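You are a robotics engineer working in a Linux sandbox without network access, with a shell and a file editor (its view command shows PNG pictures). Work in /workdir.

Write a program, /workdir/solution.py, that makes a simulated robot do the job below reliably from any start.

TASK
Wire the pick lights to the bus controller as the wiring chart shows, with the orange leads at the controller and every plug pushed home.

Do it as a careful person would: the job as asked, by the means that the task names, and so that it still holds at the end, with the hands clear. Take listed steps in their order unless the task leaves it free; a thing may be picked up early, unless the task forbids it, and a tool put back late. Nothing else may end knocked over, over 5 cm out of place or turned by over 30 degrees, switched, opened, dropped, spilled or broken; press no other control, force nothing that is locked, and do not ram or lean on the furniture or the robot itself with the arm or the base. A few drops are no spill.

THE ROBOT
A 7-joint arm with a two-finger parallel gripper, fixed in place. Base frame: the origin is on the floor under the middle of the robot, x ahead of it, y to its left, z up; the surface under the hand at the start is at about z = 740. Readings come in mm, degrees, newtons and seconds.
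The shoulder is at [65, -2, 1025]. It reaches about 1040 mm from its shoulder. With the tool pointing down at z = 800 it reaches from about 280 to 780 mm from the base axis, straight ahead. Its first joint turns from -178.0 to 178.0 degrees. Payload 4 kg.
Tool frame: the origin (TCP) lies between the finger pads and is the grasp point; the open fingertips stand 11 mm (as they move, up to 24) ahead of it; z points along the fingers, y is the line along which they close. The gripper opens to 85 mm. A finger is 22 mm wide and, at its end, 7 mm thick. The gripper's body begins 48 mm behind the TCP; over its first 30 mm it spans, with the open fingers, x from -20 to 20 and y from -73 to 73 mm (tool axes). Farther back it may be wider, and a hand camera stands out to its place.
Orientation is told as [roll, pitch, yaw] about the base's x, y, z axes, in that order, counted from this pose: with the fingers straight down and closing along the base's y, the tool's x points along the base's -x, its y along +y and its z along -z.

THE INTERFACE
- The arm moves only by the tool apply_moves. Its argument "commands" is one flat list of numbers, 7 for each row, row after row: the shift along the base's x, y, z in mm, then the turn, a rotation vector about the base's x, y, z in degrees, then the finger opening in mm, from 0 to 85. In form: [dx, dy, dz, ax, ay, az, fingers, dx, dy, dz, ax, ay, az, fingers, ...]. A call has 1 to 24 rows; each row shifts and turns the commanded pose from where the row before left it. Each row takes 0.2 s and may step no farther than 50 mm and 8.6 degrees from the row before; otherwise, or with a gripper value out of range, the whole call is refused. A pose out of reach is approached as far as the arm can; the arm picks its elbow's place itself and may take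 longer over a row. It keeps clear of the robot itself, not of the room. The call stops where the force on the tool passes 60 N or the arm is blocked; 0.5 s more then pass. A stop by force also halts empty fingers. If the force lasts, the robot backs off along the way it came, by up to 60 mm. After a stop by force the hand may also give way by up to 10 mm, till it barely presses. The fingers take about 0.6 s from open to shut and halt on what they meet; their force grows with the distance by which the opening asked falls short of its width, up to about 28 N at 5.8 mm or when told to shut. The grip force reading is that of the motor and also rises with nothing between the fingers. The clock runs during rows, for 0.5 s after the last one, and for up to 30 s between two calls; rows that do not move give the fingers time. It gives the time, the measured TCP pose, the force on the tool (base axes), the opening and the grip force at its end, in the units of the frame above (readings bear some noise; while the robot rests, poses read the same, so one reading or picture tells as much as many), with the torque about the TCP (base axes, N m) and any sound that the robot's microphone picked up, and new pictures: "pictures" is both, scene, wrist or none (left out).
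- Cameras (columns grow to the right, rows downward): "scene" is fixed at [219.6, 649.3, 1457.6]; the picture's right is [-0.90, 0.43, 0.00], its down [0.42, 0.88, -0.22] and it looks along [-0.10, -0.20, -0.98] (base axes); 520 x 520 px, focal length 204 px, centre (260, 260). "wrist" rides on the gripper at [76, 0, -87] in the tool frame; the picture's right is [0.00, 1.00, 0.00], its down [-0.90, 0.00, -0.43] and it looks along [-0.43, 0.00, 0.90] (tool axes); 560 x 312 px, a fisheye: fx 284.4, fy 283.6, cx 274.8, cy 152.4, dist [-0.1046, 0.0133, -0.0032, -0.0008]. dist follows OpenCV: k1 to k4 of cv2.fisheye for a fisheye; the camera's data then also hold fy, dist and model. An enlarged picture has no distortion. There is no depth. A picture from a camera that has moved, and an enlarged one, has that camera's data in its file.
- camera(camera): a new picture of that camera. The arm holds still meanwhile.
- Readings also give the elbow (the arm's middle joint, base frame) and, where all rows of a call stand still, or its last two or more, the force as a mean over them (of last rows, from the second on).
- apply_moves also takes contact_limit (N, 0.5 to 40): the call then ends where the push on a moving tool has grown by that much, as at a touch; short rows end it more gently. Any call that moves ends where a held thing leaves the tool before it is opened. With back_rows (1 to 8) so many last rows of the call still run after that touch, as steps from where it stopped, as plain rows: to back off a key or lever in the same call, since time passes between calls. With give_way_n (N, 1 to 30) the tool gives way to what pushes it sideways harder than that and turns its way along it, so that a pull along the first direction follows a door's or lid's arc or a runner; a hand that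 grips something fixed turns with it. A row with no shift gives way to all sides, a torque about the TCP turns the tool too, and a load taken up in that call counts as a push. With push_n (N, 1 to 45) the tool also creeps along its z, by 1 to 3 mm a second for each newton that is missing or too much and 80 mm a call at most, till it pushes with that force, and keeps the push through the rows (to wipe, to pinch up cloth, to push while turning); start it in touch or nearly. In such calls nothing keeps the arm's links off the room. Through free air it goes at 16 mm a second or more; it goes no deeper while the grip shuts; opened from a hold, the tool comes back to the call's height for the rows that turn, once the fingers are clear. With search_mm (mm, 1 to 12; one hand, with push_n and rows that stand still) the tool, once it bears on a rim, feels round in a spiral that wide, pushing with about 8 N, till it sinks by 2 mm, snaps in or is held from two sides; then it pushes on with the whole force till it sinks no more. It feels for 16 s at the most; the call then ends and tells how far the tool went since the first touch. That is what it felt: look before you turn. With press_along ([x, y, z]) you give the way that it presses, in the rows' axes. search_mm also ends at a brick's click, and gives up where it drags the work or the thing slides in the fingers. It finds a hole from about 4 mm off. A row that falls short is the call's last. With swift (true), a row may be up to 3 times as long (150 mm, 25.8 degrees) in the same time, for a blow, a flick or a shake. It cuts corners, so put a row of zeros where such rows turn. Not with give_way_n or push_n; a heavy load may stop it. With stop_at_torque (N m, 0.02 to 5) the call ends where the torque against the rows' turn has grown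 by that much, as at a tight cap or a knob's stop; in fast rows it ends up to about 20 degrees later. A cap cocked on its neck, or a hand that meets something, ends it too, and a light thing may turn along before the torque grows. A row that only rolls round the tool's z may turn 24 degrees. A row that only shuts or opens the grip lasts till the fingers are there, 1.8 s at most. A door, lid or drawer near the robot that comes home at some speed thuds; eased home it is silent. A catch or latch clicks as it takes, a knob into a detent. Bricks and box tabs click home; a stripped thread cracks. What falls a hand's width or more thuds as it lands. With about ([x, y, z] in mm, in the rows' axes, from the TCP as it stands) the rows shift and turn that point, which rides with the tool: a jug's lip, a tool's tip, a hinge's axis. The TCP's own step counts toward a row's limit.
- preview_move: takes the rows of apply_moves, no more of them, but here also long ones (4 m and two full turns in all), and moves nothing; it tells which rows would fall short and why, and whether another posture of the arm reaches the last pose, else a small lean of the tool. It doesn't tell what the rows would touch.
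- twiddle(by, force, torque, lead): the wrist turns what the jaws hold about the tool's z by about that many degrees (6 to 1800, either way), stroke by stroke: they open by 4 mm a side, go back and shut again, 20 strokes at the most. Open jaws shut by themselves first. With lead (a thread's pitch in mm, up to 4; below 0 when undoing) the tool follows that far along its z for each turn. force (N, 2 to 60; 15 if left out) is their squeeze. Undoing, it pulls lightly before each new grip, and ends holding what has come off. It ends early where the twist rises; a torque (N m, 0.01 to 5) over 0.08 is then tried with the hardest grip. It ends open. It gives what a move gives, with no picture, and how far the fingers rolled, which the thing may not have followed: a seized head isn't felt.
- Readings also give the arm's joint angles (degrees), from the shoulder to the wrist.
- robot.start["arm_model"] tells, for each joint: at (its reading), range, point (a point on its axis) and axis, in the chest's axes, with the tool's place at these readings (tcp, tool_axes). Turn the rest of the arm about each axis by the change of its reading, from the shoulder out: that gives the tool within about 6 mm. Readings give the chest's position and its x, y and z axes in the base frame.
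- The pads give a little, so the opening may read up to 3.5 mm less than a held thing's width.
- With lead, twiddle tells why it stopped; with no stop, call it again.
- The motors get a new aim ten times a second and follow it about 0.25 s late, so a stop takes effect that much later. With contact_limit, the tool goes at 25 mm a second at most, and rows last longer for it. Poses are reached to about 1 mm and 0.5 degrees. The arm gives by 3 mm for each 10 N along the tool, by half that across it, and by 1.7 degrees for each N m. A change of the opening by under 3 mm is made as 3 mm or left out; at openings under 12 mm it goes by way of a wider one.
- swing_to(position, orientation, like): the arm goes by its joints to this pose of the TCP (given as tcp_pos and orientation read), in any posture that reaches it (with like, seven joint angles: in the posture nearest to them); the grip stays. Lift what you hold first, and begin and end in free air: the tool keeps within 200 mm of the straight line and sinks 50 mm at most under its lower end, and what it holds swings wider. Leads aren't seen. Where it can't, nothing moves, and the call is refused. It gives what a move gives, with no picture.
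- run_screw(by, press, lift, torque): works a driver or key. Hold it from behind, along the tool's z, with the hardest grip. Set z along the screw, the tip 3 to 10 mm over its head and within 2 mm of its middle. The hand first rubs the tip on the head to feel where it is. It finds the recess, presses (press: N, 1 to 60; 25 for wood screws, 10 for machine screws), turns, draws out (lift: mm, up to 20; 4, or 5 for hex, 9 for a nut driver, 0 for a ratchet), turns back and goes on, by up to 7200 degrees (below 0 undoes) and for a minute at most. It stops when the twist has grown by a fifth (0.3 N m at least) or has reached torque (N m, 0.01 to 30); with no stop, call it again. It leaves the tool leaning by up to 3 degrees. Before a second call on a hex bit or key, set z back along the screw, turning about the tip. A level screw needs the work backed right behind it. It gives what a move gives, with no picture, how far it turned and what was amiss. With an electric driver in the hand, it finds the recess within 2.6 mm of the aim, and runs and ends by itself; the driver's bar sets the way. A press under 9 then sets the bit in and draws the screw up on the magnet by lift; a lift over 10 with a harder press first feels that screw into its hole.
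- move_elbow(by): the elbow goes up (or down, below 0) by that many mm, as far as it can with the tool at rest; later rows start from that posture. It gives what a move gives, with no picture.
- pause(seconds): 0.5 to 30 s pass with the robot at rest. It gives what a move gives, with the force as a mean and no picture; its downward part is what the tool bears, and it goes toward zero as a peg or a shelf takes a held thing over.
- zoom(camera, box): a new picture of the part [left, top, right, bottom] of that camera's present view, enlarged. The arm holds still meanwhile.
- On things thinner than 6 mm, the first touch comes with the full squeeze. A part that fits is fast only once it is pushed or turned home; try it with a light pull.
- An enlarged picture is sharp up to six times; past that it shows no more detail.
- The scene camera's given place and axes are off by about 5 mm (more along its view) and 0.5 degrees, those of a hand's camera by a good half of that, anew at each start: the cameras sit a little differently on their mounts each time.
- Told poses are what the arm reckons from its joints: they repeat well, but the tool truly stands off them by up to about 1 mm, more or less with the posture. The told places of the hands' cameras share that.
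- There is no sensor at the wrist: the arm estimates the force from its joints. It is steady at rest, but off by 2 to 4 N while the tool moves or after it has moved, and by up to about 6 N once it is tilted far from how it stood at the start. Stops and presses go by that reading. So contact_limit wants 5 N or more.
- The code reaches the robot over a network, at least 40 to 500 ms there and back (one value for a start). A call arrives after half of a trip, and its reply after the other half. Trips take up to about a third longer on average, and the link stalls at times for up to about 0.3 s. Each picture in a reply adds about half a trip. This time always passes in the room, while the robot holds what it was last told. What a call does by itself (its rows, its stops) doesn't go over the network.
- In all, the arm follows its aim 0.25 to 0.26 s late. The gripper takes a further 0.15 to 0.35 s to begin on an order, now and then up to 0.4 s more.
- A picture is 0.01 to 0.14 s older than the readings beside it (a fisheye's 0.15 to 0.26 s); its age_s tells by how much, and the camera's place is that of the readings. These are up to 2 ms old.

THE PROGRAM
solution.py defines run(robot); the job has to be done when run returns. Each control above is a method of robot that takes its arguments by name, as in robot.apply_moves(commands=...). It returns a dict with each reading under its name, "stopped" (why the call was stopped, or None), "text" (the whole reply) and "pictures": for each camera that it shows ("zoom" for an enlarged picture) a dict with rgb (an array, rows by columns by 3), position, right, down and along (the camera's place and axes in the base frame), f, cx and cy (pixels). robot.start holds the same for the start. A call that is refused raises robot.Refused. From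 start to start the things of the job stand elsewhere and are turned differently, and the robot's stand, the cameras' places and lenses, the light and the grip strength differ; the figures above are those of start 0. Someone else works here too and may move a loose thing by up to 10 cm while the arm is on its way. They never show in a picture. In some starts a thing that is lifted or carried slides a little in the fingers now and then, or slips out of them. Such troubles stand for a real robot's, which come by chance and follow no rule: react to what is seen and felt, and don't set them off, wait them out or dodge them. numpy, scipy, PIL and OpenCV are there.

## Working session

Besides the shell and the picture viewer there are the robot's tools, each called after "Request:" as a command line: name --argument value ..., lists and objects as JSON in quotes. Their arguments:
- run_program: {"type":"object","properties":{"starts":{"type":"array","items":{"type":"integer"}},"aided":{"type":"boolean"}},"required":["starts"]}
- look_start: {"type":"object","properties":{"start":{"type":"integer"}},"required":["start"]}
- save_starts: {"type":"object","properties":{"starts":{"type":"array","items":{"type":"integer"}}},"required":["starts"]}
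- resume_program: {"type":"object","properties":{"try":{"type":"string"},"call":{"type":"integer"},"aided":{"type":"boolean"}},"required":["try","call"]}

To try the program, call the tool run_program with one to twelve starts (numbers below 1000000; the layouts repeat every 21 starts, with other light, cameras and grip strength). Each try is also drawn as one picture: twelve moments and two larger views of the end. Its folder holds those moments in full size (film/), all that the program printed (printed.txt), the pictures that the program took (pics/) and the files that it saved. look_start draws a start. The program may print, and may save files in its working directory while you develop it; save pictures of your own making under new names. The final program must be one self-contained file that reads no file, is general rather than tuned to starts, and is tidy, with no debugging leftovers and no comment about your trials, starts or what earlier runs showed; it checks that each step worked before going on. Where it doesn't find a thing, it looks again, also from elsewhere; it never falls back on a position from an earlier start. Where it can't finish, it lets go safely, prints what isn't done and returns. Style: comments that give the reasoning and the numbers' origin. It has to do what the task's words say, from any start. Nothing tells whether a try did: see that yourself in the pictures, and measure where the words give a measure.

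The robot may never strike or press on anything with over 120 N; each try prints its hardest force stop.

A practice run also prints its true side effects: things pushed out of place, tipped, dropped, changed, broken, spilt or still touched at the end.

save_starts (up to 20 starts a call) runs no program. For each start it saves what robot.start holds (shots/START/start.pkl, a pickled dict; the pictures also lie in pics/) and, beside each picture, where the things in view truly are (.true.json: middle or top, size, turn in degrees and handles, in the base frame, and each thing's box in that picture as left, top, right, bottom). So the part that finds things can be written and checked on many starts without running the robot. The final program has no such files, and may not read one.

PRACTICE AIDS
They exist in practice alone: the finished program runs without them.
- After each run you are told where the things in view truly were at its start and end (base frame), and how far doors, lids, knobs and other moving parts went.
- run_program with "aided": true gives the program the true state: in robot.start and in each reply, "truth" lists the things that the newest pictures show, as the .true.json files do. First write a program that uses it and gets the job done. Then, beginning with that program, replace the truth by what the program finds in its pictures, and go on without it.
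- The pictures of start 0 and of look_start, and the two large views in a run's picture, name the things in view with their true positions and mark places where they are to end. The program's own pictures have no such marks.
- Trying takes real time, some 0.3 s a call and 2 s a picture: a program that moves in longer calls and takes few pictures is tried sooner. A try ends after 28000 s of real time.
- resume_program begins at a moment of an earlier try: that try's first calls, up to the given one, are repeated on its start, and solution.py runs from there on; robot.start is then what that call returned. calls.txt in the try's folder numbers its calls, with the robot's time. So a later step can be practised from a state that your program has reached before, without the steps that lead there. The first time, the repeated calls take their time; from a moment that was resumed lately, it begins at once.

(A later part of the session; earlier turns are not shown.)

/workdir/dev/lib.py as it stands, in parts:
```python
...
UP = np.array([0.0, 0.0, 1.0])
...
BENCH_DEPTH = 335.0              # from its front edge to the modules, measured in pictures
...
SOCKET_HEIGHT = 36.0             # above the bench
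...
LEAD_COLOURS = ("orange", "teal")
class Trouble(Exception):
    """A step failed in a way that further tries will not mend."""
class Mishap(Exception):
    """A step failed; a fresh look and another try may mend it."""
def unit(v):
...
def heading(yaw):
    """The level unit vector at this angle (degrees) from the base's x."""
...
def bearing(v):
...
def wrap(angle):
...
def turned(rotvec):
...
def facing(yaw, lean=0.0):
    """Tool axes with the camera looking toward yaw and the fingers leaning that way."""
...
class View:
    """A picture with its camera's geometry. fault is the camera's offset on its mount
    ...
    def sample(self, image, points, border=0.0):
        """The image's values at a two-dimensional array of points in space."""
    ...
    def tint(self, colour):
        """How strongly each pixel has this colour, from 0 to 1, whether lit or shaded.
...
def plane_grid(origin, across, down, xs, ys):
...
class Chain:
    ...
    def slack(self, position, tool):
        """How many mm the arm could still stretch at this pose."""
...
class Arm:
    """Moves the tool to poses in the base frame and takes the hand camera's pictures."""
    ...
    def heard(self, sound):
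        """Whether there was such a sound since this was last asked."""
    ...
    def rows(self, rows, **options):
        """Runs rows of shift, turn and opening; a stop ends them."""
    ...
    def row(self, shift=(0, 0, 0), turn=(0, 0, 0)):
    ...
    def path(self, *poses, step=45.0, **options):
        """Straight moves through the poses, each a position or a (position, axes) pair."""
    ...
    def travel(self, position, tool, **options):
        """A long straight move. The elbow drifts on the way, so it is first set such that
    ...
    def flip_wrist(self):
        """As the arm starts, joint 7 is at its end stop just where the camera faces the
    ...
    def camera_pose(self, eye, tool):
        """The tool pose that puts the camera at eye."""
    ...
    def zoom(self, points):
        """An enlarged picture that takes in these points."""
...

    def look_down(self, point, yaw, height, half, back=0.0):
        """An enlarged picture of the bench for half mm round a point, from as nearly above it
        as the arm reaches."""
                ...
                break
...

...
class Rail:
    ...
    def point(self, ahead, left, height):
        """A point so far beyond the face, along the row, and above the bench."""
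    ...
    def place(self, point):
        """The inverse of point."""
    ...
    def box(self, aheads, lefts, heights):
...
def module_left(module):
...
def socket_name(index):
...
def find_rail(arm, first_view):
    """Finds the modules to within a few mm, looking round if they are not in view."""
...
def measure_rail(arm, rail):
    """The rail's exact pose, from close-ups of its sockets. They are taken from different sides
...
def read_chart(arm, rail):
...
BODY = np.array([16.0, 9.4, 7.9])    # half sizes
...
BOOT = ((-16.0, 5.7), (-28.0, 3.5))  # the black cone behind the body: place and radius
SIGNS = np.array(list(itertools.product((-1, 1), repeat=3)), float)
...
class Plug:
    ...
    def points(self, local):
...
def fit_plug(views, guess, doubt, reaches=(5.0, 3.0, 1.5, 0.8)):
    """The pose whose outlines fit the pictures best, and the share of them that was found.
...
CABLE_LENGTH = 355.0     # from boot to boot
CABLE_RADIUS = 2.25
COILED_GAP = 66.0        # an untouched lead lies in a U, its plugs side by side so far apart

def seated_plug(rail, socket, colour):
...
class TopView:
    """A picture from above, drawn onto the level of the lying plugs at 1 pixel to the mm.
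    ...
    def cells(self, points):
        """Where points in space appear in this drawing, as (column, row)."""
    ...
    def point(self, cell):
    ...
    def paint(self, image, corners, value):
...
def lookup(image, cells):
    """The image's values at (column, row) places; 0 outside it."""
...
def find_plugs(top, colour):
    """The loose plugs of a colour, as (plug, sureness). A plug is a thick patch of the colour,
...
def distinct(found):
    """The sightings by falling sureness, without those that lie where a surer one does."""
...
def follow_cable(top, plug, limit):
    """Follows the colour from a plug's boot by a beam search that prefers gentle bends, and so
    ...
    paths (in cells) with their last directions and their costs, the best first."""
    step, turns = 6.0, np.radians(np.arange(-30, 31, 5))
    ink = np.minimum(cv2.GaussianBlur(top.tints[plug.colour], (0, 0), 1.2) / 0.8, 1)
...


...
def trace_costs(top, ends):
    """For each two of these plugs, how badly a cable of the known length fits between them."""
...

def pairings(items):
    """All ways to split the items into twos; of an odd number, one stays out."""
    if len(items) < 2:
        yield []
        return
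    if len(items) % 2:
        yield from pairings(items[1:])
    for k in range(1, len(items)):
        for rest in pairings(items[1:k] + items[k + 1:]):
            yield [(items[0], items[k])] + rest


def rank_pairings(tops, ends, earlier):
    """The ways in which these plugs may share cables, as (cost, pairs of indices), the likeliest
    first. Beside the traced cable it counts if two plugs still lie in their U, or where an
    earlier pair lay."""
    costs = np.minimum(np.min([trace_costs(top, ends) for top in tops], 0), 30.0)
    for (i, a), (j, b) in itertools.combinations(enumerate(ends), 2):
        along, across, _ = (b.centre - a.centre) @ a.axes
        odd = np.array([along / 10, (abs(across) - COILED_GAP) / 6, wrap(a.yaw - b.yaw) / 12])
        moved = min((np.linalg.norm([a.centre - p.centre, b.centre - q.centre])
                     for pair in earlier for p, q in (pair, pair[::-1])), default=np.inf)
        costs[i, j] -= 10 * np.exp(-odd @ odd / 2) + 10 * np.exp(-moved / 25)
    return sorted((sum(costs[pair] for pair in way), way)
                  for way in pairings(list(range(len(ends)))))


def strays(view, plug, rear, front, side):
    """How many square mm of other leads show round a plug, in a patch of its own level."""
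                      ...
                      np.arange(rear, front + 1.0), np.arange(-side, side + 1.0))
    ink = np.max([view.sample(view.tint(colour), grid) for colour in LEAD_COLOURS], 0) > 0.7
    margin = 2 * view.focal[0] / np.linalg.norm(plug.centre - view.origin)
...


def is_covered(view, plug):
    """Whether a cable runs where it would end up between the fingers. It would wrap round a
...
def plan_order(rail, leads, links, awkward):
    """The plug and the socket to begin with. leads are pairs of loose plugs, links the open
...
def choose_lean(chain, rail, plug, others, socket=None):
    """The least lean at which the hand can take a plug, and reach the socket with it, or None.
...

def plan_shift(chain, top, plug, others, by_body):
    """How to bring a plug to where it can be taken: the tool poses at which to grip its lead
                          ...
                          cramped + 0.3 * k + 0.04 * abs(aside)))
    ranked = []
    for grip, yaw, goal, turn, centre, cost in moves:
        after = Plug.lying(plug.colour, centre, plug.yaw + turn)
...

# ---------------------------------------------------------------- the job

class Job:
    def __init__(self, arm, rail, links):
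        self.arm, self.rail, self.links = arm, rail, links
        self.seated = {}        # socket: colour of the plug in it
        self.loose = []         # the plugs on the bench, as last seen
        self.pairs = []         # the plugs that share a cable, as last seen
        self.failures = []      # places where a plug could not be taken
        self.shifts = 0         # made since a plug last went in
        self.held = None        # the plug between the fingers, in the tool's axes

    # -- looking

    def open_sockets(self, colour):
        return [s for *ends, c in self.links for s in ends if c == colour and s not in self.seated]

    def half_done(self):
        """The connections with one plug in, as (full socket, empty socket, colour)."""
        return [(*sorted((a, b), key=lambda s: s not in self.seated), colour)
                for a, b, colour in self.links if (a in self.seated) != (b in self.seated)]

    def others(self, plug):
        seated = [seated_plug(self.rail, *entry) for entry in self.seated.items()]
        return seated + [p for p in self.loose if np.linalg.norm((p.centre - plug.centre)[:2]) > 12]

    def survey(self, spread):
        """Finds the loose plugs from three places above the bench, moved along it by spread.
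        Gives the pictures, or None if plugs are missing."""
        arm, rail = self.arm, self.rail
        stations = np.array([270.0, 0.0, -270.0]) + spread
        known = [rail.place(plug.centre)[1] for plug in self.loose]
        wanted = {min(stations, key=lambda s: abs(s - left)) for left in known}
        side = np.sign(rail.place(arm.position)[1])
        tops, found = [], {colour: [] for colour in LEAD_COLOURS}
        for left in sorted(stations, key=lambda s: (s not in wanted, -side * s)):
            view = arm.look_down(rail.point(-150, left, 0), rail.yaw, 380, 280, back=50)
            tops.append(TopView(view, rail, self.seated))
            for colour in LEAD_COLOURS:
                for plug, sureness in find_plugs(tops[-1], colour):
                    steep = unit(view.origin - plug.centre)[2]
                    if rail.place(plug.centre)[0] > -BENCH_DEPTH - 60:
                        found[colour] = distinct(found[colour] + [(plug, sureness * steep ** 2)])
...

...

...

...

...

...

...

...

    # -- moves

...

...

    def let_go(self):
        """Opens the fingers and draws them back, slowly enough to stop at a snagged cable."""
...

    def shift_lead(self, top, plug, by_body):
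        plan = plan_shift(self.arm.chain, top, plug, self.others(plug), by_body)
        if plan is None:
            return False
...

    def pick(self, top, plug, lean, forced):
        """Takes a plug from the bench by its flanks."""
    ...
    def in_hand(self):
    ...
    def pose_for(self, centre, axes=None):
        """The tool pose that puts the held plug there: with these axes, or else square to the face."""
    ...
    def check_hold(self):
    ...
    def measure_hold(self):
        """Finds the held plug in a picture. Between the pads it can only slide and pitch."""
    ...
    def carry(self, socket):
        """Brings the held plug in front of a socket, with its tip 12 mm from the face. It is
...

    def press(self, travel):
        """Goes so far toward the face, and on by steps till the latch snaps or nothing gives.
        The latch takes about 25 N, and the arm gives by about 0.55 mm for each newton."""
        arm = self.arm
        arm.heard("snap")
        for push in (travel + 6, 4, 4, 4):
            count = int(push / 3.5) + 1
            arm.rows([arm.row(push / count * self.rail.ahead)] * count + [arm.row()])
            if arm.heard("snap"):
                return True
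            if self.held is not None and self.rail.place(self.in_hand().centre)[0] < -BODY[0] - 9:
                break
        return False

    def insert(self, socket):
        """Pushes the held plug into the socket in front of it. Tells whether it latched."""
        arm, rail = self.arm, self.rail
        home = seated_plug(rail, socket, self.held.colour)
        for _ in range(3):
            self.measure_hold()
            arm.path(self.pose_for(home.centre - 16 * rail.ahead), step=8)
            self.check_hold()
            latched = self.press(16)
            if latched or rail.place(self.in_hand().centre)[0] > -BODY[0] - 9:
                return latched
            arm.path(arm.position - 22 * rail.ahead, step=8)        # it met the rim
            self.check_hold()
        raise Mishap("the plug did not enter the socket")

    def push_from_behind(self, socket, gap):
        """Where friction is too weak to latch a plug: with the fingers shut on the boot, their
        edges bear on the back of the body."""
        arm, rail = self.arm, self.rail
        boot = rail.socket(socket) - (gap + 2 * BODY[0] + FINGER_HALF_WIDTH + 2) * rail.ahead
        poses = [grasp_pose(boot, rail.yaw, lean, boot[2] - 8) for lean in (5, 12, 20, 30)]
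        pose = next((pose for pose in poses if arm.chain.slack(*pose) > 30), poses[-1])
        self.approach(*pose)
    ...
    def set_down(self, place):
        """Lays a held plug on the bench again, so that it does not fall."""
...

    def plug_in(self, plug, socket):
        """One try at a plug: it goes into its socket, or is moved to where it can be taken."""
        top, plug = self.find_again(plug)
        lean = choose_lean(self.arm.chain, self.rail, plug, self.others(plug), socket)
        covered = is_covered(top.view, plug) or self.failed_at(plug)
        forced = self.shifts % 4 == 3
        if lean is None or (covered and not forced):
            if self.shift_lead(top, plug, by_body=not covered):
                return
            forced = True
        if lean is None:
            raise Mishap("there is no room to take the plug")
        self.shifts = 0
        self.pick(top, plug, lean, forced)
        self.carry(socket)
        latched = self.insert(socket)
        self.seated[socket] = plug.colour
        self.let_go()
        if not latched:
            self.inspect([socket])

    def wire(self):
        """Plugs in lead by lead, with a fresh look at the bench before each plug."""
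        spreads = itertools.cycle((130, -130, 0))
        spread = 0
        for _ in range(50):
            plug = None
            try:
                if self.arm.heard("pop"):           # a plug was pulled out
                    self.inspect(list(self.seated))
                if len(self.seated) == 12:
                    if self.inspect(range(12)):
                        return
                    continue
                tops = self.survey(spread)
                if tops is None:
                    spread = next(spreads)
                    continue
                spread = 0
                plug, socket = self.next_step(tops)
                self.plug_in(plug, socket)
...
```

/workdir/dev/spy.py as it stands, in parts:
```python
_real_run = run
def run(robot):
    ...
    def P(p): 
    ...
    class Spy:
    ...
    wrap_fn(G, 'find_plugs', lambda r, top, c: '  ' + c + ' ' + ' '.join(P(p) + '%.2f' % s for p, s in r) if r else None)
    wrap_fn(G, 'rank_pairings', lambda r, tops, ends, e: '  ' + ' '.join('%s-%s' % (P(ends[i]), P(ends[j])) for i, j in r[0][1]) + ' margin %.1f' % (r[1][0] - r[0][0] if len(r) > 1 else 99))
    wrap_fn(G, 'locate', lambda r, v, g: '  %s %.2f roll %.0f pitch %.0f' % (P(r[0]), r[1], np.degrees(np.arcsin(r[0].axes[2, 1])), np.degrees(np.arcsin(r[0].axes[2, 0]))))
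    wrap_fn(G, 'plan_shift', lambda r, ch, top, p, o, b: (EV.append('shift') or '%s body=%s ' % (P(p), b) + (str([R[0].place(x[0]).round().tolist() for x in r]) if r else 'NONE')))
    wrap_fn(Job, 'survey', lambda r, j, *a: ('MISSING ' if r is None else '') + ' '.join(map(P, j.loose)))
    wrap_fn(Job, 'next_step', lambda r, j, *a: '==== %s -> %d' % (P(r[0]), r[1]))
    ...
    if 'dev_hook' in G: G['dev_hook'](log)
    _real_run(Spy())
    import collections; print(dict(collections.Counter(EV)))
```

```bash
cd /workdir && python3 - <<'E'
import re
def sub(path, old, new):
    s=open(path).read(); assert s.count(old)==1,(path,old[:50],s.count(old)); open(path,'w').write(s.replace(old,new))

s=open('src/30_arm.py').read()
s=s[:s.index('\n    def look_down')]+'''    def look_down(self, point, yaw, height, half):
        """An enlarged picture of the bench for half mm round a point, from as nearly above it
        as the arm reaches. The fingers hide what lies over 34 degrees ahead of their own
        direction, so the camera stays a little behind the point."""
        inward = heading(bearing(self.chain.shoulder - point))
        for nearer, lean in ((0, 5), (40, 5), (70, 10), (90, 18), (120, 26), (160, 35)):
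            behind = height * np.tan(np.radians(lean + 2))
            eye = point + height * UP + nearer * inward - behind * heading(yaw)
            pose = self.camera_pose(eye, facing(yaw, lean))
            if self.chain.slack(*pose) > 20:
                break
        self.travel(*pose)
        return self.zoom([point + side * half * heading(yaw + 90) for side in (-1, 1)])
'''
open('src/30_arm.py','w').write(s)

sub('src/70_survey.py','for colour in LEAD_COLOURS], 0) > 0.7','for colour in LEAD_COLOURS], 0) > 0.45')
s=open('src/70_survey.py').read()
a=s.index('def pairings(items)'); b=s.index('def strays(')
s=s[:a]+'''def pairings(items):
    """All ways to split the items into twos."""
    if not items:
        yield []
    for k in range(1, len(items)):
        for rest in pairings(items[1:k] + items[k + 1:]):
            yield [(items[0], items[k])] + rest


def rank_pairings(tops, ends, count, earlier):
    """The ways in which count plugs, of which these were found, may share cables: as (cost,
    pairs of indices), the likeliest first. Beside the traced cable it counts if two plugs still
    lie in their U, or where an earlier pair lay."""
    costs, found = np.zeros((count, count)), len(ends)
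    costs[:found, found:] = 15.0
    costs[:found, :found] = np.minimum(np.min([trace_costs(top, ends) for top in tops], 0), 30.0)
    for (i, a), (j, b) in itertools.combinations(enumerate(ends), 2):
        along, across, _ = (b.centre - a.centre) @ a.axes
        odd = np.array([along / 10, (abs(across) - COILED_GAP) / 6, wrap(a.yaw - b.yaw) / 12])
        moved = min((np.linalg.norm([a.centre - p.centre, b.centre - q.centre])
                     for pair in earlier for p, q in (pair, pair[::-1])), default=np.inf)
        costs[i, j] -= 10 * np.exp(-odd @ odd / 2) + 10 * np.exp(-moved / 25)
    return sorted((sum(costs[pair] for pair in way), way) for way in pairings(list(range(count))))


'''+s[b:]
open('src/70_survey.py','w').write(s)

s=open('src/80_hand.py').read()
a=s.index('def plan_shift(')
s=s[:a]+'''def plan_shift(chain, top, plug, others, by_body, anchor):
    """How to bring a plug to where it can be taken: the tool poses at which to grip its lead
    and to let go, or None. Held by the cable, the plug trails behind like a cart; held by the
    body it can also be turned. anchor is where the cable leaves a seated plug, or None."""
    rail = top.rail
    *_, (_, paths, _, _) = follow_cable(top, plug, 190)
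    cable = top.point(paths[0])
    clutter = np.uint8(np.maximum(*(top.tints[c] for c in LEAD_COLOURS)) > 0.45)
    top.paint(clutter, plug.points(SIGNS * (BODY + 2.5)), 0)
    cv2.polylines(clutter, [np.int32(np.rint(paths[0]))], False, 0, 10)
    for other in others:
        top.paint(clutter, other.points(SIGNS * [28, *BODY[1:]]), 1)
    clearance = cv2.distanceTransform(1 - clutter, cv2.DIST_L2, 3)

    def room(points):
        return lookup(clearance, top.cells(points)).min()

    def within_reach(point, cable_left):
        """The stiff cable needs about 25 mm more than the straight line."""
        return anchor is None or np.linalg.norm(point - anchor) < cable_left - 25

    moves = []          # grip, its yaw, where it goes, its turn, the plug's new place, cost
    if by_body:
        turn = np.clip(wrap(rail.yaw - plug.yaw), -100, 100)
        for way, far in itertools.product(range(0, 360, 30), (25, 50, 85, 120)):
            goal = plug.centre + far * heading(way)
            if within_reach(goal + BOOT[1][0] * heading(plug.yaw + turn), CABLE_LENGTH - 30):
                moves.append((plug.centre, plug.yaw, goal, turn, goal, 0.0))
    for k in range(2, len(cable) - 1, 2):
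        grip, yaw = cable[k], bearing(cable[k - 1] - cable[k + 1])
        if lookup(top.tints[plug.colour], paths[0][k]) < 0.4:
            continue
        rod = plug.centre - grip
        cramped = 2 * max(26 - room(cable[k - 1:k + 2]), 0)
        for aside, far in itertools.product(range(-80, 81, 20), (40, 60, 85, 115)):
            goal = grip - far * heading(bearing(rod) + aside)
            trailing = unit(plug.centre - goal) * np.linalg.norm(rod)
            if within_reach(goal, CABLE_LENGTH - TRACE_STEP * k):
                moves.append((grip, yaw, goal, wrap(bearing(trailing) - bearing(rod)),
                              goal + trailing, cramped + 0.3 * k + 0.04 * abs(aside)))
'''+s[s.index('    ranked = []\n    for grip, yaw, goal'):]
open('src/80_hand.py','w').write(s)
sub('src/70_survey.py','COILED_GAP = 66.0 ','TRACE_STEP = 6.0         # cables are followed in steps of this length\nCOILED_GAP = 66.0 ')
sub('src/70_survey.py','step, turns = 6.0, np.radians','step, turns = TRACE_STEP, np.radians')

s=open('src/90_job.py').read()
a=s.index('class Job:'); b=s.index('    # -- moves')
s=s[:a]+'''class Job:
    def __init__(self, arm, rail, links):
        self.arm, self.rail, self.links = arm, rail, links
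        self.colours = {socket: colour for *ends, colour in links for socket in ends}
        self.other_end = {ends[k]: ends[1 - k] for *ends, _ in links for k in (0, 1)}
        self.seated = {}        # socket: colour of the plug in it
        self.doubtful = set()   # sockets that need a look
        self.pushed = []        # sockets whose plug was pushed from behind, once for each time
        self.loose = []         # the plugs on the bench, as last seen
        self.pairs = []         # the plugs that share a cable, as last seen
        self.failures = []      # places where a plug could not be taken
        self.shifts = 0         # made since a plug was last taken
        self.held = None        # the plug between the fingers, in the tool's axes

    # -- looking

    def open_sockets(self, colour):
        return [s for s in range(12) if self.colours[s] == colour and s not in self.seated]

    def others(self, plug):
        seated = [seated_plug(self.rail, *entry) for entry in self.seated.items()]
        return seated + [p for p in self.loose if np.linalg.norm((p.centre - plug.centre)[:2]) > 12]

    def survey(self, attempt):
        """Finds the loose plugs from up to three places above the bench, which differ from
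        attempt to attempt. Gives the pictures."""
        arm, rail = self.arm, self.rail
        ahead, aside = ((-150, 0), (-90, 135), (-220, -135), (-60, -70), (-240, 70))[attempt % 5]
        stations = np.array([270.0, 0.0, -270.0]) + aside
        known = [rail.place(plug.centre)[1] for plug in self.loose]
        wanted = {min(stations, key=lambda s: abs(s - left)) for left in known}
        if attempt:
            wanted = set(stations)
        side = np.sign(rail.place(arm.position)[1])
        tops, found = [], {colour: [] for colour in LEAD_COLOURS}
        for left in sorted(stations, key=lambda s: (s not in wanted, -side * s)):
            view = arm.look_down(rail.point(ahead, left, 0), rail.yaw, 380, 280)
            tops.append(TopView(view, rail, self.seated))
            for colour in LEAD_COLOURS:
                for plug, sureness in find_plugs(tops[-1], colour):
                    steep = unit(view.origin - plug.centre)[2]
                    if rail.place(plug.centre)[0] > -BENCH_DEPTH - 60:
                        found[colour] = distinct(found[colour] + [(plug, sureness * steep ** 2)])
            wanted.discard(left)
            if not wanted and all(sum(sureness > 0.5 for _, sureness in found[c])
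                                  >= len(self.open_sockets(c)) for c in LEAD_COLOURS):
                break
        self.loose = [plug for c in LEAD_COLOURS for plug, _ in found[c][:len(self.open_sockets(c))]]
        return tops

    def next_step(self, tops):
        """The plug to take next and its socket. A lead with one end in is finished first."""
        rail, leads, mates, pairs = self.rail, [], [], []
        for colour in LEAD_COLOURS:
            loose = [plug for plug in self.loose if plug.colour == colour]
            if not loose:
                continue
            waiting = [s for s in self.open_sockets(colour) if self.other_end[s] in self.seated]
            ends = [seated_plug(rail, self.other_end[s], colour) for s in waiting] + loose
            ranked = rank_pairings(tops, ends, len(waiting + self.open_sockets(colour)), self.pairs)
            for i, j in next(way for _, way in ranked if all(j >= len(waiting) for _, j in way)):
                if j < len(ends):
                    pairs.append((ends[i], ends[j]))
                if i < len(waiting) and j < len(ends):
                    mates.append((ends[j], waiting[i]))
                elif len(waiting) <= i < len(ends):     # an unseen end comes out when it is pulled
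                    leads.append((ends[i], ends[j if j < len(ends) else i]))
        self.pairs = pairs
        if mates:
            return min(mates, key=lambda mate: self.failed_at(mate[0]))
        if not leads:
            raise Mishap("no loose plug is in sight")

        @functools.lru_cache(None)
        def awkward(plug):
            view = max((top.view for top in tops), key=lambda v: unit(v.origin - plug.centre)[2])
            return self.failed_at(plug) / 2 + (
                is_covered(view, plug)
                or choose_lean(self.arm.chain, rail, plug, self.others(plug)) is None)

        links = [link for link in self.links if self.seated.keys().isdisjoint(link[:2])]
        return plan_order(rail, leads, links, awkward)

    def failed_at(self, plug):
        return sum(np.linalg.norm((plug.centre - place)[:2]) < 10 for place in self.failures)

    def find_again(self, plug):
        """A close picture from above, and the plug as it shows there."""
        view = self.arm.look_down(plug.centre, self.rail.yaw, 250, 150)
        top = TopView(view, self.rail, self.seated)
        for found, _ in find_plugs(top, plug.colour):
            if np.linalg.norm(found.centre - plug.centre) < 15:
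                return top, found
        body = plane_grid(plug.centre, *plug.axes.T[:2], range(-12, 13, 4), range(-6, 7, 3))
        if (view.sample(view.tint(plug.colour), body) > 0.2).mean() < 0.5:
            raise Mishap("the plug is no longer where it was seen")
        return top, plug

    def gaps(self, sockets):
        """For each socket, how far its plug stands out from home, or None if it is empty.
        Unless the plug is plainly home, a second picture is taken from another side."""
        arm, rail, fits = self.arm, self.rail, {socket: [(0.5, None)] for socket in sockets}
        for group in sorted({socket // 4 for socket in sockets}):
            middle = module_left(2 * group + 0.5)
            unclear = [socket for socket in sockets if socket // 4 == group]
            for back, aside, lean in ((110, 0, 8), (160, -50 * np.sign(middle + 1), 22)):
                eye = rail.point(-back, middle + aside, 250)
                arm.travel(*arm.camera_pose(eye, facing(rail.yaw, lean)))
                view = arm.zoom(rail.box([-50, 0], [middle - 95, middle + 95], [SOCKET_HEIGHT]))
                for socket, out in itertools.product(list(unclear), (1.0, 8.0)):
                    home = seated_plug(rail, socket, self.colours[socket])
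                    plug, share = fit_plug([view], home.moved(np.r_[-out, np.zeros(5)]),
                                           (5, 0.7, 0.3, 1, 1.5, 1.5))
                    off = (plug.centre - home.centre) @ home.axes
                    if abs(off[1]) < 2.5 and off[0] < 3:
                        fits[socket].append((share, -off[0]))
                        if share > 0.65 and -off[0] < HOME_GAP and socket in unclear:
                            unclear.remove(socket)
                if not unclear:
                    break
        return {socket: max(found, key=lambda fit: fit[0])[1] for socket, found in fits.items()}

    def inspect(self):
        """Looks at the doubtful sockets, and pushes home any plug that stands out."""
        gaps, self.doubtful = self.gaps(self.doubtful), set()
        for socket, gap in gaps.items():
            self.seated.pop(socket, None)
            if gap is not None:
                self.seated[socket] = self.colours[socket]
                if gap > HOME_GAP and self.pushed.count(socket) < 3:
                    self.doubtful.add(socket)
        for socket in sorted(self.doubtful):
            self.pushed.append(socket)
            self.push_from_behind(socket, gaps[socket])

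'''+s[b:]
s=s.replace('''# ---------------------------------------------------------------- the job

''','''# ---------------------------------------------------------------- the job

HOME_GAP = 2.2           # the latch takes 4.5 mm before home; pictures tell the gap to about 1 mm
GIVE = 0.55              # mm by which the arm yields to each newton of a level push


''')
a=s.index('    def shift_lead('); b=s.index('        if plan is None:')
s=s[:a]+'''    def shift_lead(self, top, plug, socket, by_body):
        """Drags a plug out into the open. Tells whether there was a way to do that."""
        anchor = None
        if self.other_end[socket] in self.seated:
            anchor = seated_plug(self.rail, self.other_end[socket], plug.colour)
            anchor = anchor.points([BOOT[1][0], 0, 0])
        plan = plan_shift(self.arm.chain, top, plug, self.others(plug), by_body, anchor)
'''+s[b:]
a=s.index('    def press('); b=s.index('    def push_from_behind(')
s=s[:a]+'''    def press(self, travel):
        """Goes so far toward the face, and on by steps till the latch snaps (at about 25 N) or
        nothing gives. The arm is then relaxed, or it would spring forward once it lets go."""
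        arm, ahead = self.arm, self.rail.ahead
        arm.heard("snap")
        aim, latched = arm.position @ ahead, False
        for push in (travel + 11 * GIVE, 4, 4, 4):
            count = int(push / 3.5) + 1
            arm.rows([arm.row(push / count * ahead)] * count + [arm.row()])
            aim += push
            latched = arm.heard("snap")
            if latched or arm.reply["stopped"] or (self.held is not None and not self.entered()):
                break
        arm.rows([arm.row(-np.clip(aim - arm.position @ ahead - 1, 0, 20) * ahead), arm.row()])
        return latched

    def entered(self):
        """Whether the held plug's tip is in a socket, rather than against the face."""
        return self.rail.place(self.in_hand().centre)[0] > -BODY[0] - 9

    def insert(self, socket):
        """Pushes the held plug into the socket in front of it. Tells whether it latched."""
        arm, rail = self.arm, self.rail
        home = seated_plug(rail, socket, self.held.colour)
        for higher in (0.3, 0.3, 1.3, -0.7):
            self.measure_hold()
            arm.path(self.pose_for(home.centre - 16 * rail.ahead + higher * UP), step=8)
            self.check_hold()
            latched = self.press(16)
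            if latched or self.entered():
                return latched
            arm.path(arm.position - 12 * rail.ahead, step=8)        # it met the rim
            self.check_hold()
        raise Mishap("the plug did not enter the socket")

'''+s[b:]
a=s.index('    def plug_in(')
s=s[:a]+'''    def plug_in(self, plug, socket):
        """One try at a plug: it goes into its socket, or is moved to where it can be taken.
        After three such moves, or where none is possible, it is taken as it lies."""
        top, plug = self.find_again(plug)
        lean = choose_lean(self.arm.chain, self.rail, plug, self.others(plug), socket)
        covered = is_covered(top.view, plug) or self.failed_at(plug) > 1
        forced = self.shifts % 4 == 3
        if lean is None or (covered and not forced):
            if self.shift_lead(top, plug, socket, by_body=not covered):
                return
            forced = True
        if lean is None:
            raise Mishap("there is no room to take the plug")
        self.shifts = 0
        self.pick(top, plug, lean, forced)
        self.carry(socket)
        self.doubtful.add(socket)
        if self.insert(socket):
            self.doubtful.discard(socket)
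        self.seated[socket] = plug.colour
        self.let_go()

    def wire(self):
        """Plugs in lead by lead, with a fresh look at the bench before each plug, and ends with
        a look at all sockets."""
        attempt, checked = 0, False
        for _ in range(70):
            plug = None
            try:
                if self.arm.heard("pop"):           # a plug was pulled out
                    self.doubtful.update(self.seated)
                if len(self.seated) == 12 and not checked:
                    self.doubtful.update(self.seated)
                checked = len(self.seated) == 12
                if self.doubtful:
                    self.inspect()
                    continue
                if checked:
                    return
                tops = self.survey(attempt)
                attempt = 0 if len(self.loose) + len(self.seated) == 12 else attempt + 1
                if attempt % 5 == 2:                # a missing plug may be in its socket
                    self.doubtful.update(range(12))
                if attempt == 0 or attempt > 2:
                    plug, socket = self.next_step(tops)
                    self.plug_in(plug, socket)
            except (Mishap, self.arm.robot.Refused):
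                if plug is not None:
                    self.failures.append(plug.centre)
                if self.held is not None:
                    self.set_down(plug.centre)
                self.let_go()
        raise Trouble("the plugs could not all be put in")

    def stand_clear(self):
        self.let_go()
        self.arm.travel(self.rail.point(-170, 0, 280), facing(self.rail.yaw, 10))


def run(robot):
    arm = Arm(robot)
    first_view = View(arm.lens, gain=arm.gain)
    try:
        arm.flip_wrist()
        rail = find_rail(arm, first_view)
        links = read_chart(arm, rail)
        job = Job(arm, measure_rail(arm, rail), links)
    except Trouble as trouble:
        print(f"Nothing is wired: {trouble}.")
        return
    try:
        job.wire()
    except Trouble as trouble:
        print(f"Not finished: {trouble}.")
    job.stand_clear()
    faults = [f"{socket_name(s)} has no plug" for s in range(12) if s not in job.seated]
    faults += [f"{socket_name(s)} may not be home" for s in job.seated if job.pushed.count(s) >= 3]
    print("; ".join(faults) or "All six leads are in as the chart shows, and every plug is home.")
'''
open('src/90_job.py','w').write(s)

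sub('dev/spy.py',"lambda r, tops, ends, e: '  ' + ' '.join('%s-%s' % (P(ends[i]), P(ends[j])) for i, j in r[0][1])","lambda r, tops, ends, n, e: '  ' + ' '.join('%s-%s' % tuple(P(ends[k]) if k < len(ends) else '?' for k in p) for p in r[0][1])")
sub('dev/spy.py',"lambda r, ch, top, p, o, b: (","lambda r, ch, top, p, o, b, an: (")
sub('dev/spy.py',"('MISSING ' if r is None else '')","((EV.append('missing') or 'MISSING ') if len(j.loose) + len(j.seated) < 12 else '')")
sub('dev/spy.py',"    _real_run(Spy())\n","    _real_run(Spy())\n    EV.extend('pop' for l in open('dev.txt') if 'pop' in l)\n")
E
dev/build.sh dev/spy.py && python3 -m pyflakes dev/lib.py 2>/dev/null
```

```text
(no output)
```

Request:
run_program --starts '[0,8,13,17,19,1,2,3,4,5]'

```text
start 0: the program ran to its end; ended at 580 s after 339 calls; force stops 0; side effects: none; picture: runs/014_start0/film.png
truly, at the start (base frame, mm): orange lead middle [22.0, 713.0, 744.0]; orange plug middle [128.0, 762.0, 748.0], turned -82.0 degrees; orange plug middle [138.0, 697.0, 748.0], turned -82.0 degrees; teal lead middle [198.0, 507.0, 744.0]; teal plug middle [281.0, 592.0, 748.0], turned -63.0 degrees; teal plug middle [311.0, 533.0, 748.0], turned -63.0 degrees; teal lead middle [425.0, 142.0, 744.0]; teal plug middle [488.0, 241.0, 748.0], turned -49.0 degrees; teal plug middle [531.0, 191.0, 748.0], turned -49.0 degrees; teal lead middle [354.0, 234.0, 744.0]; teal plug middle [414.0, 334.0, 748.0], turned -47.0 degrees; teal plug middle [459.0, 286.0, 748.0], turned -47.0 degrees; teal lead middle [213.0, 328.0, 744.0]; teal plug middle [298.0, 408.0, 748.0], turned -63.0 degrees; teal plug middle [328.0, 349.0, 748.0], turned -63.0 degrees; orange lead middle [79.0, 513.0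, 744.0]
truly, at the end (base frame, mm): orange lead middle [150.0, 603.0, 760.0]; orange plug middle [174.0, 730.0, 776.0], turned -45.0 degrees; orange plug middle [277.0, 627.0, 776.0], turned -45.0 degrees; teal lead middle [268.0, 509.0, 759.0]; teal plug middle [245.0, 659.0, 776.0], turned -45.0 degrees; teal plug middle [418.0, 486.0, 776.0], turned -46.0 degrees; teal lead middle [430.0, 318.0, 760.0]; teal plug middle [489.0, 415.0, 776.0], turned -45.0 degrees; teal plug middle [528.0, 377.0, 776.0], turned -45.0 degrees; teal lead middle [408.0, 367.0, 764.0]; teal plug middle [386.0, 518.0, 776.0], turned -44.0 degrees; teal plug middle [560.0, 344.0, 776.0], turned -46.0 degrees; teal lead middle [328.0, 427.0, 759.0]; teal plug middle [348.0, 556.0, 776.0], turned -45.0 degrees; teal plug middle [457.0, 448.0, 776.0], turned -45.0 degrees; orange lead middle [186.0, 568.0, 759.0]
All six leads are in as the chart shows, and every plug is home.
{'shift': 2}

start 8: the program ran to its end; ended at 1536 s after 1013 calls; force stops 0; side effects: none; picture: runs/014_start8/film.png
truly, at the start (base frame, mm): orange lead middle [97.0, 758.0, 744.0]; orange plug middle [182.0, 838.0, 748.0], turned -63.0 degrees; orange plug middle [212.0, 779.0, 748.0], turned -63.0 degrees; teal lead middle [315.0, 430.0, 744.0]; teal plug middle [371.0, 532.0, 748.0], turned -46.0 degrees; teal plug middle [418.0, 485.0, 748.0], turned -46.0 degrees; teal lead middle [556.0, 78.0, 744.0]; teal plug middle [563.0, 194.0, 748.0], turned -20.0 degrees; teal plug middle [625.0, 172.0, 748.0], turned -20.0 degrees; teal lead middle [523.0, 206.0, 744.0]; teal plug middle [544.0, 316.0, 748.0], turned -21.0 degrees; teal plug middle [606.0, 292.0, 748.0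], turned -21.0 degrees; teal lead middle [417.0, 297.0, 744.0]; teal plug middle [463.0, 404.0, 748.0], turned -40.0 degrees; teal plug middle [514.0, 362.0, 748.0], turned -40.0 degrees; orange lead middle [229.0, 502.0, 744.0]
truly, at the end (base frame, mm): orange lead middle [256.0, 568.0, 761.0]; orange plug middle [280.0, 695.0, 776.0], turned -45.0 degrees; orange plug middle [383.0, 592.0, 776.0], turned -45.0 degrees; teal lead middle [375.0, 471.0, 757.0]; teal plug middle [351.0, 622.0, 775.0], turned -42.0 degrees; teal plug middle [524.0, 451.0, 776.0], turned -47.0 degrees; teal lead middle [520.0, 277.0, 751.0]; teal plug middle [543.0, 374.0, 748.0], turned -61.0 degrees; teal plug middle [632.0, 341.0, 776.0], turned -47.0 degrees; teal lead middle [459.0, 331.0, 758.0]; teal plug middle [493.0, 482.0, 776.0], turned -43.0 degrees; teal plug middle [595.0, 264.0, 750.0], turned -87.0 degrees; teal lead middle [432.0, 394.0, 759.0]; teal plug middle [453.0, 521.0, 776.0], turned -45.0 degrees; teal plug middle [563.0, 412.0, 776.0], turned -46.0 degrees; orange lead middle [292.0, 533.0, 759.0]
Not finished: the plugs could not all be put in.
white OUT has no plug
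{'shift': 40, 'a cable lies over the plug': 2, 'the fingers came down on som': 7, 'the fingers shut to 21.7 mm,': 1, 'nosnap': 3, 'the plugs could not all be p': 1, 'pop': 4}

start 13: the program ran to its end; ended at 484 s after 324 calls; force stops 0; side effects: none; picture: runs/014_start13/film.png
truly, at the start (base frame, mm): orange lead middle [447.0, 411.0, 746.0]; orange plug middle [530.0, 492.0, 748.0], turned -62.0 degrees; orange plug middle [563.0, 436.0, 748.0], turned -62.0 degrees; teal lead middle [515.0, 254.0, 744.0]; teal plug middle [628.0, 226.0, 748.0], turned -121.0 degrees; teal plug middle [594.0, 169.0, 748.0], turned -121.0 degrees; teal lead middle [436.0, -193.0, 744.0]; teal plug middle [552.0, -183.0, 748.0], turned -102.0 degrees; teal plug middle [539.0, -247.0, 748.0], turned -102.0 degrees; teal lead middle [359.0, -56.0, 744.0]; teal plug middle [465.0, -8.0, 748.0], turned -82.0 degrees; teal plug middle [474.0, -73.0, 748.0], turned -82.0 degrees; teal lead middle [360.0, 168.0, 744.0]; teal plug middle [474.0, 193.0, 748.0], turned -94.0 degrees; teal plug middle [469.0, 127.0, 748.0], turned -94.0 degrees; orange lead middle [429.0, 346.0, 744.0]
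truly, at the end (base frame, mm): orange lead middle [532.0, 320.0, 761.0]; orange plug middle [640.0, 393.0, 776.0], turned -90.0 degrees; orange plug middle [639.0, 247.0, 776.0], turned -90.0 degrees; teal lead middle [549.0, 171.0, 759.0]; teal plug middle [639.0, 293.0, 776.0], turned -89.0 degrees; teal plug middle [639.0, 47.0, 776.0], turned -91.0 degrees; teal lead middle [529.0, -80.0, 760.0]; teal plug middle [639.0, -53.0, 776.0], turned -90.0 degrees; teal plug middle [639.0, -107.0, 776.0], turned -90.0 degrees; teal lead middle [548.0, -29.0, 761.0]; teal plug middle [639.0, 93.0, 776.0], turned -90.0 degrees; teal plug middle [639.0, -153.0, 776.0], turned -91.0 degrees; teal lead middle [534.0, 68.0, 760.0]; teal plug middle [639.0, 147.0, 776.0], turned -90.0 degrees; teal plug middle [639.0, -7.0, 776.0], turned -90.0 degrees; orange lead middle [533.0, 269.0, 759.0]
All six leads are in as the chart shows, and every plug is home.
{'shift': 1}

start 17: the program ran to its end; ended at 522 s after 355 calls; force stops 0; side effects: none; picture: runs/014_start17/film.png
truly, at the start (base frame, mm): orange lead middle [251.0, 406.0, 745.0]; orange plug middle [310.0, 513.0, 748.0], turned -43.0 degrees; orange plug middle [341.0, 467.0, 749.0], turned -35.0 degrees; teal lead middle [314.0, 158.0, 743.0]; teal plug middle [377.0, 256.0, 748.0], turned -49.0 degrees; teal plug middle [420.0, 206.0, 748.0], turned -49.0 degrees; teal lead middle [616.0, -95.0, 744.0]; teal plug middle [678.0, 5.0, 748.0], turned -48.0 degrees; teal plug middle [722.0, -44.0, 748.0], turned -48.0 degrees; teal lead middle [708.0, 2.0, 746.0]; teal plug middle [775.0, 96.0, 748.0], turned -50.0 degrees; teal plug middle [817.0, 45.0, 748.0], turned -50.0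 degrees; teal lead middle [457.0, 81.0, 744.0]; teal plug middle [554.0, 145.0, 748.0], turned -73.0 degrees; teal plug middle [573.0, 82.0, 748.0], turned -73.0 degrees; orange lead middle [326.0, 359.0, 746.0]
truly, at the end (base frame, mm): orange lead middle [435.0, 319.0, 760.0]; orange plug middle [457.0, 447.0, 776.0], turned -45.0 degrees; orange plug middle [560.0, 344.0, 776.0], turned -45.0 degrees; teal lead middle [550.0, 225.0, 762.0]; teal plug middle [528.0, 376.0, 776.0], turned -44.0 degrees; teal plug middle [702.0, 203.0, 776.0], turned -46.0 degrees; teal lead middle [719.0, 30.0, 760.0]; teal plug middle [773.0, 132.0, 776.0], turned -45.0 degrees; teal plug middle [811.0, 93.0, 776.0], turned -45.0 degrees; teal lead middle [691.0, 85.0, 759.0]; teal plug middle [669.0, 235.0, 776.0], turned -44.0 degrees; teal plug middle [843.0, 61.0, 776.0], turned -46.0 degrees; teal lead middle [610.0, 145.0, 758.0]; teal plug middle [631.0, 273.0, 776.0], turned -45.0 degrees; teal plug middle [740.0, 164.0, 776.0], turned -45.0 degrees; orange lead middle [468.0, 285.0, 761.0]
All six leads are in as the chart shows, and every plug is home.
{'the plug slipped out of the ': 1, 'shift': 2}

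start 19: the program ran to its end; ended at 439 s after 324 calls; force stops 0; side effects: none; picture: runs/014_start19/film.png
truly, at the start (base frame, mm): orange lead middle [29.0, 740.0, 744.0]; orange plug middle [110.0, 824.0, 748.0], turned -60.0 degrees; orange plug middle [143.0, 767.0, 748.0], turned -60.0 degrees; teal lead middle [208.0, 393.0, 744.0]; teal plug middle [280.0, 482.0, 748.0], turned -55.0 degrees; teal plug middle [317.0, 435.0, 748.0], turned -52.0 degrees; teal lead middle [445.0, 42.0, 743.0]; teal plug middle [458.0, 158.0, 748.0], turned -23.0 degrees; teal plug middle [519.0, 132.0, 748.0], turned -23.0 degrees; teal lead middle [470.0, 229.0, 744.0]; teal plug middle [532.0, 322.0, 748.0], turned -43.0 degrees; teal plug middle [580.0, 277.0, 748.0], turned -43.0 degrees; teal lead middle [333.0, 386.0, 744.0]; teal plug middle [422.0, 462.0, 748.0], turned -67.0 degrees; teal plug middle [448.0, 401.0, 748.0], turned -67.0 degrees; orange lead middle [251.0, 446.0, 747.0]
truly, at the end (base frame, mm): orange lead middle [215.0, 540.0, 760.0]; orange plug middle [242.0, 662.0, 776.0], turned -45.0 degrees; orange plug middle [351.0, 554.0, 776.0], turned -46.0 degrees; teal lead middle [301.0, 473.0, 767.0]; teal plug middle [280.0, 624.0, 776.0], turned -45.0 degrees; teal plug middle [454.0, 450.0, 776.0], turned -45.0 degrees; teal lead middle [466.0, 282.0, 760.0]; teal plug middle [525.0, 379.0, 776.0], turned -45.0 degrees; teal plug middle [563.0, 341.0, 776.0], turned -45.0 degrees; teal lead middle [441.0, 334.0, 763.0]; teal plug middle [422.0, 483.0, 776.0], turned -44.0 degrees; teal plug middle [595.0, 309.0, 776.0], turned -46.0 degrees; teal lead middle [363.0, 391.0, 759.0]; teal plug middle [383.0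, 521.0, 776.0], turned -45.0 degrees; teal plug middle [492.0, 412.0, 776.0], turned -45.0 degrees; orange lead middle [199.0, 558.0, 761.0]
All six leads are in as the chart shows, and every plug is home.
{'shift': 1}

start 1: the program ran to its end; ended at 513 s after 344 calls; force stops 0; side effects: none; picture: runs/014_start1/film.png
truly, at the start (base frame, mm): orange lead middle [62.0, 631.0, 744.0]; orange plug middle [131.0, 726.0, 748.0], turned -53.0 degrees; orange plug middle [171.0, 673.0, 748.0], turned -53.0 degrees; teal lead middle [219.0, 397.0, 744.0]; teal plug middle [293.0, 487.0, 748.0], turned -56.0 degrees; teal plug middle [330.0, 433.0, 748.0], turned -56.0 degrees; teal lead middle [610.0, 106.0, 744.0]; teal plug middle [611.0, 223.0, 748.0], turned -17.0 degrees; teal plug middle [674.0, 203.0, 748.0], turned -17.0 degrees; teal lead middle [460.0, 304.0, 744.0]; teal plug middle [554.0, 375.0, 748.0], turned -71.0 degrees; teal plug middle [576.0, 313.0, 748.0], turned -71.0 degrees; teal lead middle [294.0, 287.0, 744.0]; teal plug middle [362.0, 382.0, 748.0], turned -52.0 degrees; teal plug middle [402.0, 330.0, 748.0], turned -52.0 degrees; orange lead middle [260.0, 515.0, 744.0]
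truly, at the end (base frame, mm): orange lead middle [256.0, 568.0, 761.0]; orange plug middle [280.0, 695.0, 776.0], turned -45.0 degrees; orange plug middle [383.0, 592.0, 776.0], turned -45.0 degrees; teal lead middle [372.0, 472.0, 767.0]; teal plug middle [351.0, 624.0, 776.0], turned -45.0 degrees; teal plug middle [525.0, 450.0, 776.0], turned -46.0 degrees; teal lead middle [537.0, 282.0, 760.0]; teal plug middle [595.0, 380.0, 776.0], turned -45.0 degrees; teal plug middle [634.0, 341.0, 777.0], turned -45.0 degrees; teal lead middle [515.0, 332.0, 759.0]; teal plug middle [492.0, 483.0, 776.0], turned -44.0 degrees; teal plug middle [666.0, 309.0, 776.0], turned -46.0 degrees; teal lead middle [433.0, 392.0, 760.0]; teal plug middle [454.0, 521.0, 776.0], turned -45.0 degrees; teal plug middle [563.0, 412.0, 776.0], turned -45.0 degrees; orange lead middle [288.0, 539.0, 759.0]
All six leads are in as the chart shows, and every plug is home.
{'shift': 2}

start 2: the program ran to its end; ended at 629 s after 460 calls; force stops 0; side effects: none; picture: runs/014_start2/film.png
truly, at the start (base frame, mm): orange lead middle [180.0, 675.0, 744.0]; orange plug middle [255.0, 765.0, 748.0], turned -56.0 degrees; orange plug middle [292.0, 710.0, 748.0], turned -56.0 degrees; teal lead middle [218.0, 369.0, 744.0]; teal plug middle [313.0, 436.0, 748.0], turned -71.0 degrees; teal plug middle [335.0, 374.0, 748.0], turned -71.0 degrees; teal lead middle [513.0, 79.0, 744.0]; teal plug middle [611.0, 143.0, 748.0], turned -73.0 degrees; teal plug middle [630.0, 80.0, 748.0], turned -73.0 degrees; teal lead middle [544.0, 243.0, 744.0]; teal plug middle [610.0, 339.0, 748.0], turned -51.0 degrees; teal plug middle [651.0, 288.0, 748.0], turned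 -51.0 degrees; teal lead middle [381.0, 337.0, 744.0]; teal plug middle [417.0, 448.0, 748.0], turned -34.0 degrees; teal plug middle [471.0, 411.0, 748.0], turned -34.0 degrees; orange lead middle [223.0, 575.0, 744.0]
truly, at the end (base frame, mm): orange lead middle [329.0, 496.0, 760.0]; orange plug middle [348.0, 627.0, 776.0], turned -45.0 degrees; orange plug middle [457.0, 518.0, 776.0], turned -45.0 degrees; teal lead middle [471.0, 354.0, 761.0]; teal plug middle [489.0, 485.0, 776.0], turned -45.0 degrees; teal plug middle [598.0, 376.0, 776.0], turned -45.0 degrees; teal lead middle [573.0, 246.0, 760.0]; teal plug middle [631.0, 344.0, 776.0], turned -45.0 degrees; teal plug middle [669.0, 306.0, 776.0], turned -45.0 degrees; teal lead middle [552.0, 295.0, 760.0]; teal plug middle [528.0, 447.0, 776.0], turned -44.0 degrees; teal plug middle [701.0, 273.0, 776.0], turned -46.0 degrees; teal lead middle [417.0, 434.0, 760.0]; teal plug middle [386.0, 588.0, 776.0], turned -44.0 degrees; teal plug middle [559.0, 414.0, 776.0], turned -46.0 degrees; orange lead middle [304.0, 523.0, 761.0]
All six leads are in as the chart shows, and every plug is home.
{'shift': 5, 'nosnap': 1, 'pop': 2}

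start 3: the program ran to its end; ended at 558 s after 408 calls; force stops 0; side effects: none; picture: runs/014_start3/film.png
truly, at the start (base frame, mm): orange lead middle [121.0, 465.0, 744.0]; orange plug middle [121.0, 582.0, 748.0], turned -16.0 degrees; orange plug middle [184.0, 563.0, 748.0], turned -16.0 degrees; teal lead middle [224.0, 309.0, 744.0]; teal plug middle [297.0, 400.0, 748.0], turned -55.0 degrees; teal plug middle [335.0, 346.0, 748.0], turned -55.0 degrees; teal lead middle [507.0, -31.0, 743.0]; teal plug middle [509.0, 86.0, 748.0], turned -17.0 degrees; teal plug middle [572.0, 67.0, 748.0], turned -17.0 degrees; teal lead middle [489.0, 222.0, 744.0]; teal plug middle [573.0, 306.0, 748.0], turned -65.0 degrees; teal plug middle [601.0, 246.0, 748.0], turned -65.0 degrees; teal lead middle [340.0, 264.0, 744.0]; teal plug middle [441.0, 323.0, 748.0], turned -76.0 degrees; teal plug middle [457.0, 259.0, 748.0], turned -76.0 degrees; orange lead middle [270.0, 443.0, 744.0]
truly, at the end (base frame, mm): orange lead middle [292.0, 461.0, 762.0]; orange plug middle [313.0, 592.0, 776.0], turned -45.0 degrees; orange plug middle [421.0, 483.0, 776.0], turned -45.0 degrees; teal lead middle [372.0, 401.0, 766.0]; teal plug middle [351.0, 553.0, 776.0], turned -44.0 degrees; teal plug middle [525.0, 380.0, 776.0], turned -46.0 degrees; teal lead middle [511.0, 258.0, 765.0]; teal plug middle [492.0, 409.0, 777.0], turned -40.0 degrees; teal plug middle [665.0, 239.0, 777.0], turned -49.0 degrees; teal lead middle [528.0, 229.0, 761.0]; teal plug middle [596.0, 309.0, 776.0], turned -45.0 degrees; teal plug middle [634.0, 271.0, 776.0], turned -46.0 degrees; teal lead middle [429.0, 332.0, 759.0]; teal plug middle [454.0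, 450.0, 776.0], turned -45.0 degrees; teal plug middle [562.0, 342.0, 776.0], turned -48.0 degrees; orange lead middle [250.0, 505.0, 759.0]
All six leads are in as the chart shows, and every plug is home.
{'shift': 4, 'pop': 1}

start 4: the program ran to its end; ended at 756 s after 537 calls; force stops 0; side effects: none; picture: runs/014_start4/film.png
truly, at the start (base frame, mm): orange lead middle [180.0, 616.0, 745.0]; orange plug middle [232.0, 724.0, 748.0], turned -48.0 degrees; orange plug middle [276.0, 675.0, 748.0], turned -48.0 degrees; teal lead middle [215.0, 355.0, 744.0]; teal plug middle [299.0, 437.0, 748.0], turned -62.0 degrees; teal plug middle [330.0, 379.0, 748.0], turned -62.0 degrees; teal lead middle [534.0, 82.0, 744.0]; teal plug middle [605.0, 176.0, 748.0], turned -51.0 degrees; teal plug middle [643.0, 124.0, 748.0], turned -55.0 degrees; teal lead middle [540.0, 197.0, 744.0]; teal plug middle [572.0, 310.0, 748.0], turned -32.0 degrees; teal plug middle [628.0, 275.0, 748.0], turned -32.0 degrees; teal lead middle [401.0, 357.0, 744.0]; teal plug middle [439.0, 468.0, 748.0], turned -35.0 degrees; teal plug middle [492.0, 430.0, 748.0], turned -35.0 degrees; orange lead middle [190.0, 511.0, 744.0]
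truly, at the end (base frame, mm): orange lead middle [298.0, 530.0, 765.0]; orange plug middle [315.0, 660.0, 776.0], turned -45.0 degrees; orange plug middle [419.0, 556.0, 776.0], turned -45.0 degrees; teal lead middle [409.0, 437.0, 762.0]; teal plug middle [386.0, 589.0, 776.0], turned -44.0 degrees; teal plug middle [560.0, 415.0, 776.0], turned -46.0 degrees; teal lead middle [572.0, 247.0, 760.0]; teal plug middle [631.0, 344.0, 776.0], turned -45.0 degrees; teal plug middle [669.0, 306.0, 776.0], turned -45.0 degrees; teal lead middle [549.0, 296.0, 763.0]; teal plug middle [528.0, 447.0, 776.0], turned -44.0 degrees; teal plug middle [701.0, 274.0, 776.0], turned -46.0 degrees; teal lead middle [469.0, 357.0, 759.0]; teal plug middle [489.0, 486.0, 776.0], turned -45.0 degrees; teal plug middle [598.0, 377.0, 776.0], turned -45.0 degrees; orange lead middle [345.0, 496.0, 758.0]
All six leads are in as the chart shows, and every plug is home.
{'shift': 16, 'the fingers came down on som': 13, 'pop': 2}

start 5: the program ran to its end; ended at 562 s after 330 calls; force stops 0; side effects: none; picture: runs/014_start5/film.png
truly, at the start (base frame, mm): orange lead middle [106.0, 747.0, 744.0]; orange plug middle [210.0, 801.0, 748.0], turned -79.0 degrees; orange plug middle [223.0, 736.0, 748.0], turned -79.0 degrees; teal lead middle [346.0, 349.0, 744.0]; teal plug middle [395.0, 456.0, 748.0], turned -41.0 degrees; teal plug middle [445.0, 412.0, 748.0], turned -41.0 degrees; teal lead middle [503.0, 27.0, 742.0]; teal plug middle [570.0, 123.0, 748.0], turned -51.0 degrees; teal plug middle [611.0, 72.0, 748.0], turned -51.0 degrees; teal lead middle [518.0, 208.0, 744.0]; teal plug middle [555.0, 319.0, 748.0], turned -35.0 degrees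; teal plug middle [609.0, 281.0, 748.0], turned -35.0 degrees; teal lead middle [418.0, 285.0, 744.0]; teal plug middle [474.0, 388.0, 748.0], turned -45.0 degrees; teal plug middle [521.0, 341.0, 748.0], turned -45.0 degrees; orange lead middle [234.0, 530.0, 744.0]
truly, at the end (base frame, mm): orange lead middle [291.0, 532.0, 761.0]; orange plug middle [315.0, 660.0, 776.0], turned -45.0 degrees; orange plug middle [418.0, 556.0, 776.0], turned -45.0 degrees; teal lead middle [408.0, 439.0, 761.0]; teal plug middle [386.0, 589.0, 776.0], turned -44.0 degrees; teal plug middle [560.0, 415.0, 776.0], turned -46.0 degrees; teal lead middle [571.0, 248.0, 761.0]; teal plug middle [631.0, 344.0, 776.0], turned -45.0 degrees; teal plug middle [669.0, 306.0, 776.0], turned -45.0 degrees; teal lead middle [489.0, 346.0, 761.0]; teal plug middle [489.0, 485.0, 776.0], turned -44.0 degrees; teal plug middle [598.0, 377.0, 776.0], turned -45.0 degrees; teal lead middle [540.0, 311.0, 764.0]; teal plug middle [527.0, 447.0, 776.0], turned -45.0 degrees; teal plug middle [700.0, 274.0, 776.0], turned -49.0 degrees; orange lead middle [327.0, 498.0, 759.0]
All six leads are in as the chart shows, and every plug is home.
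{'shift': 2}
```

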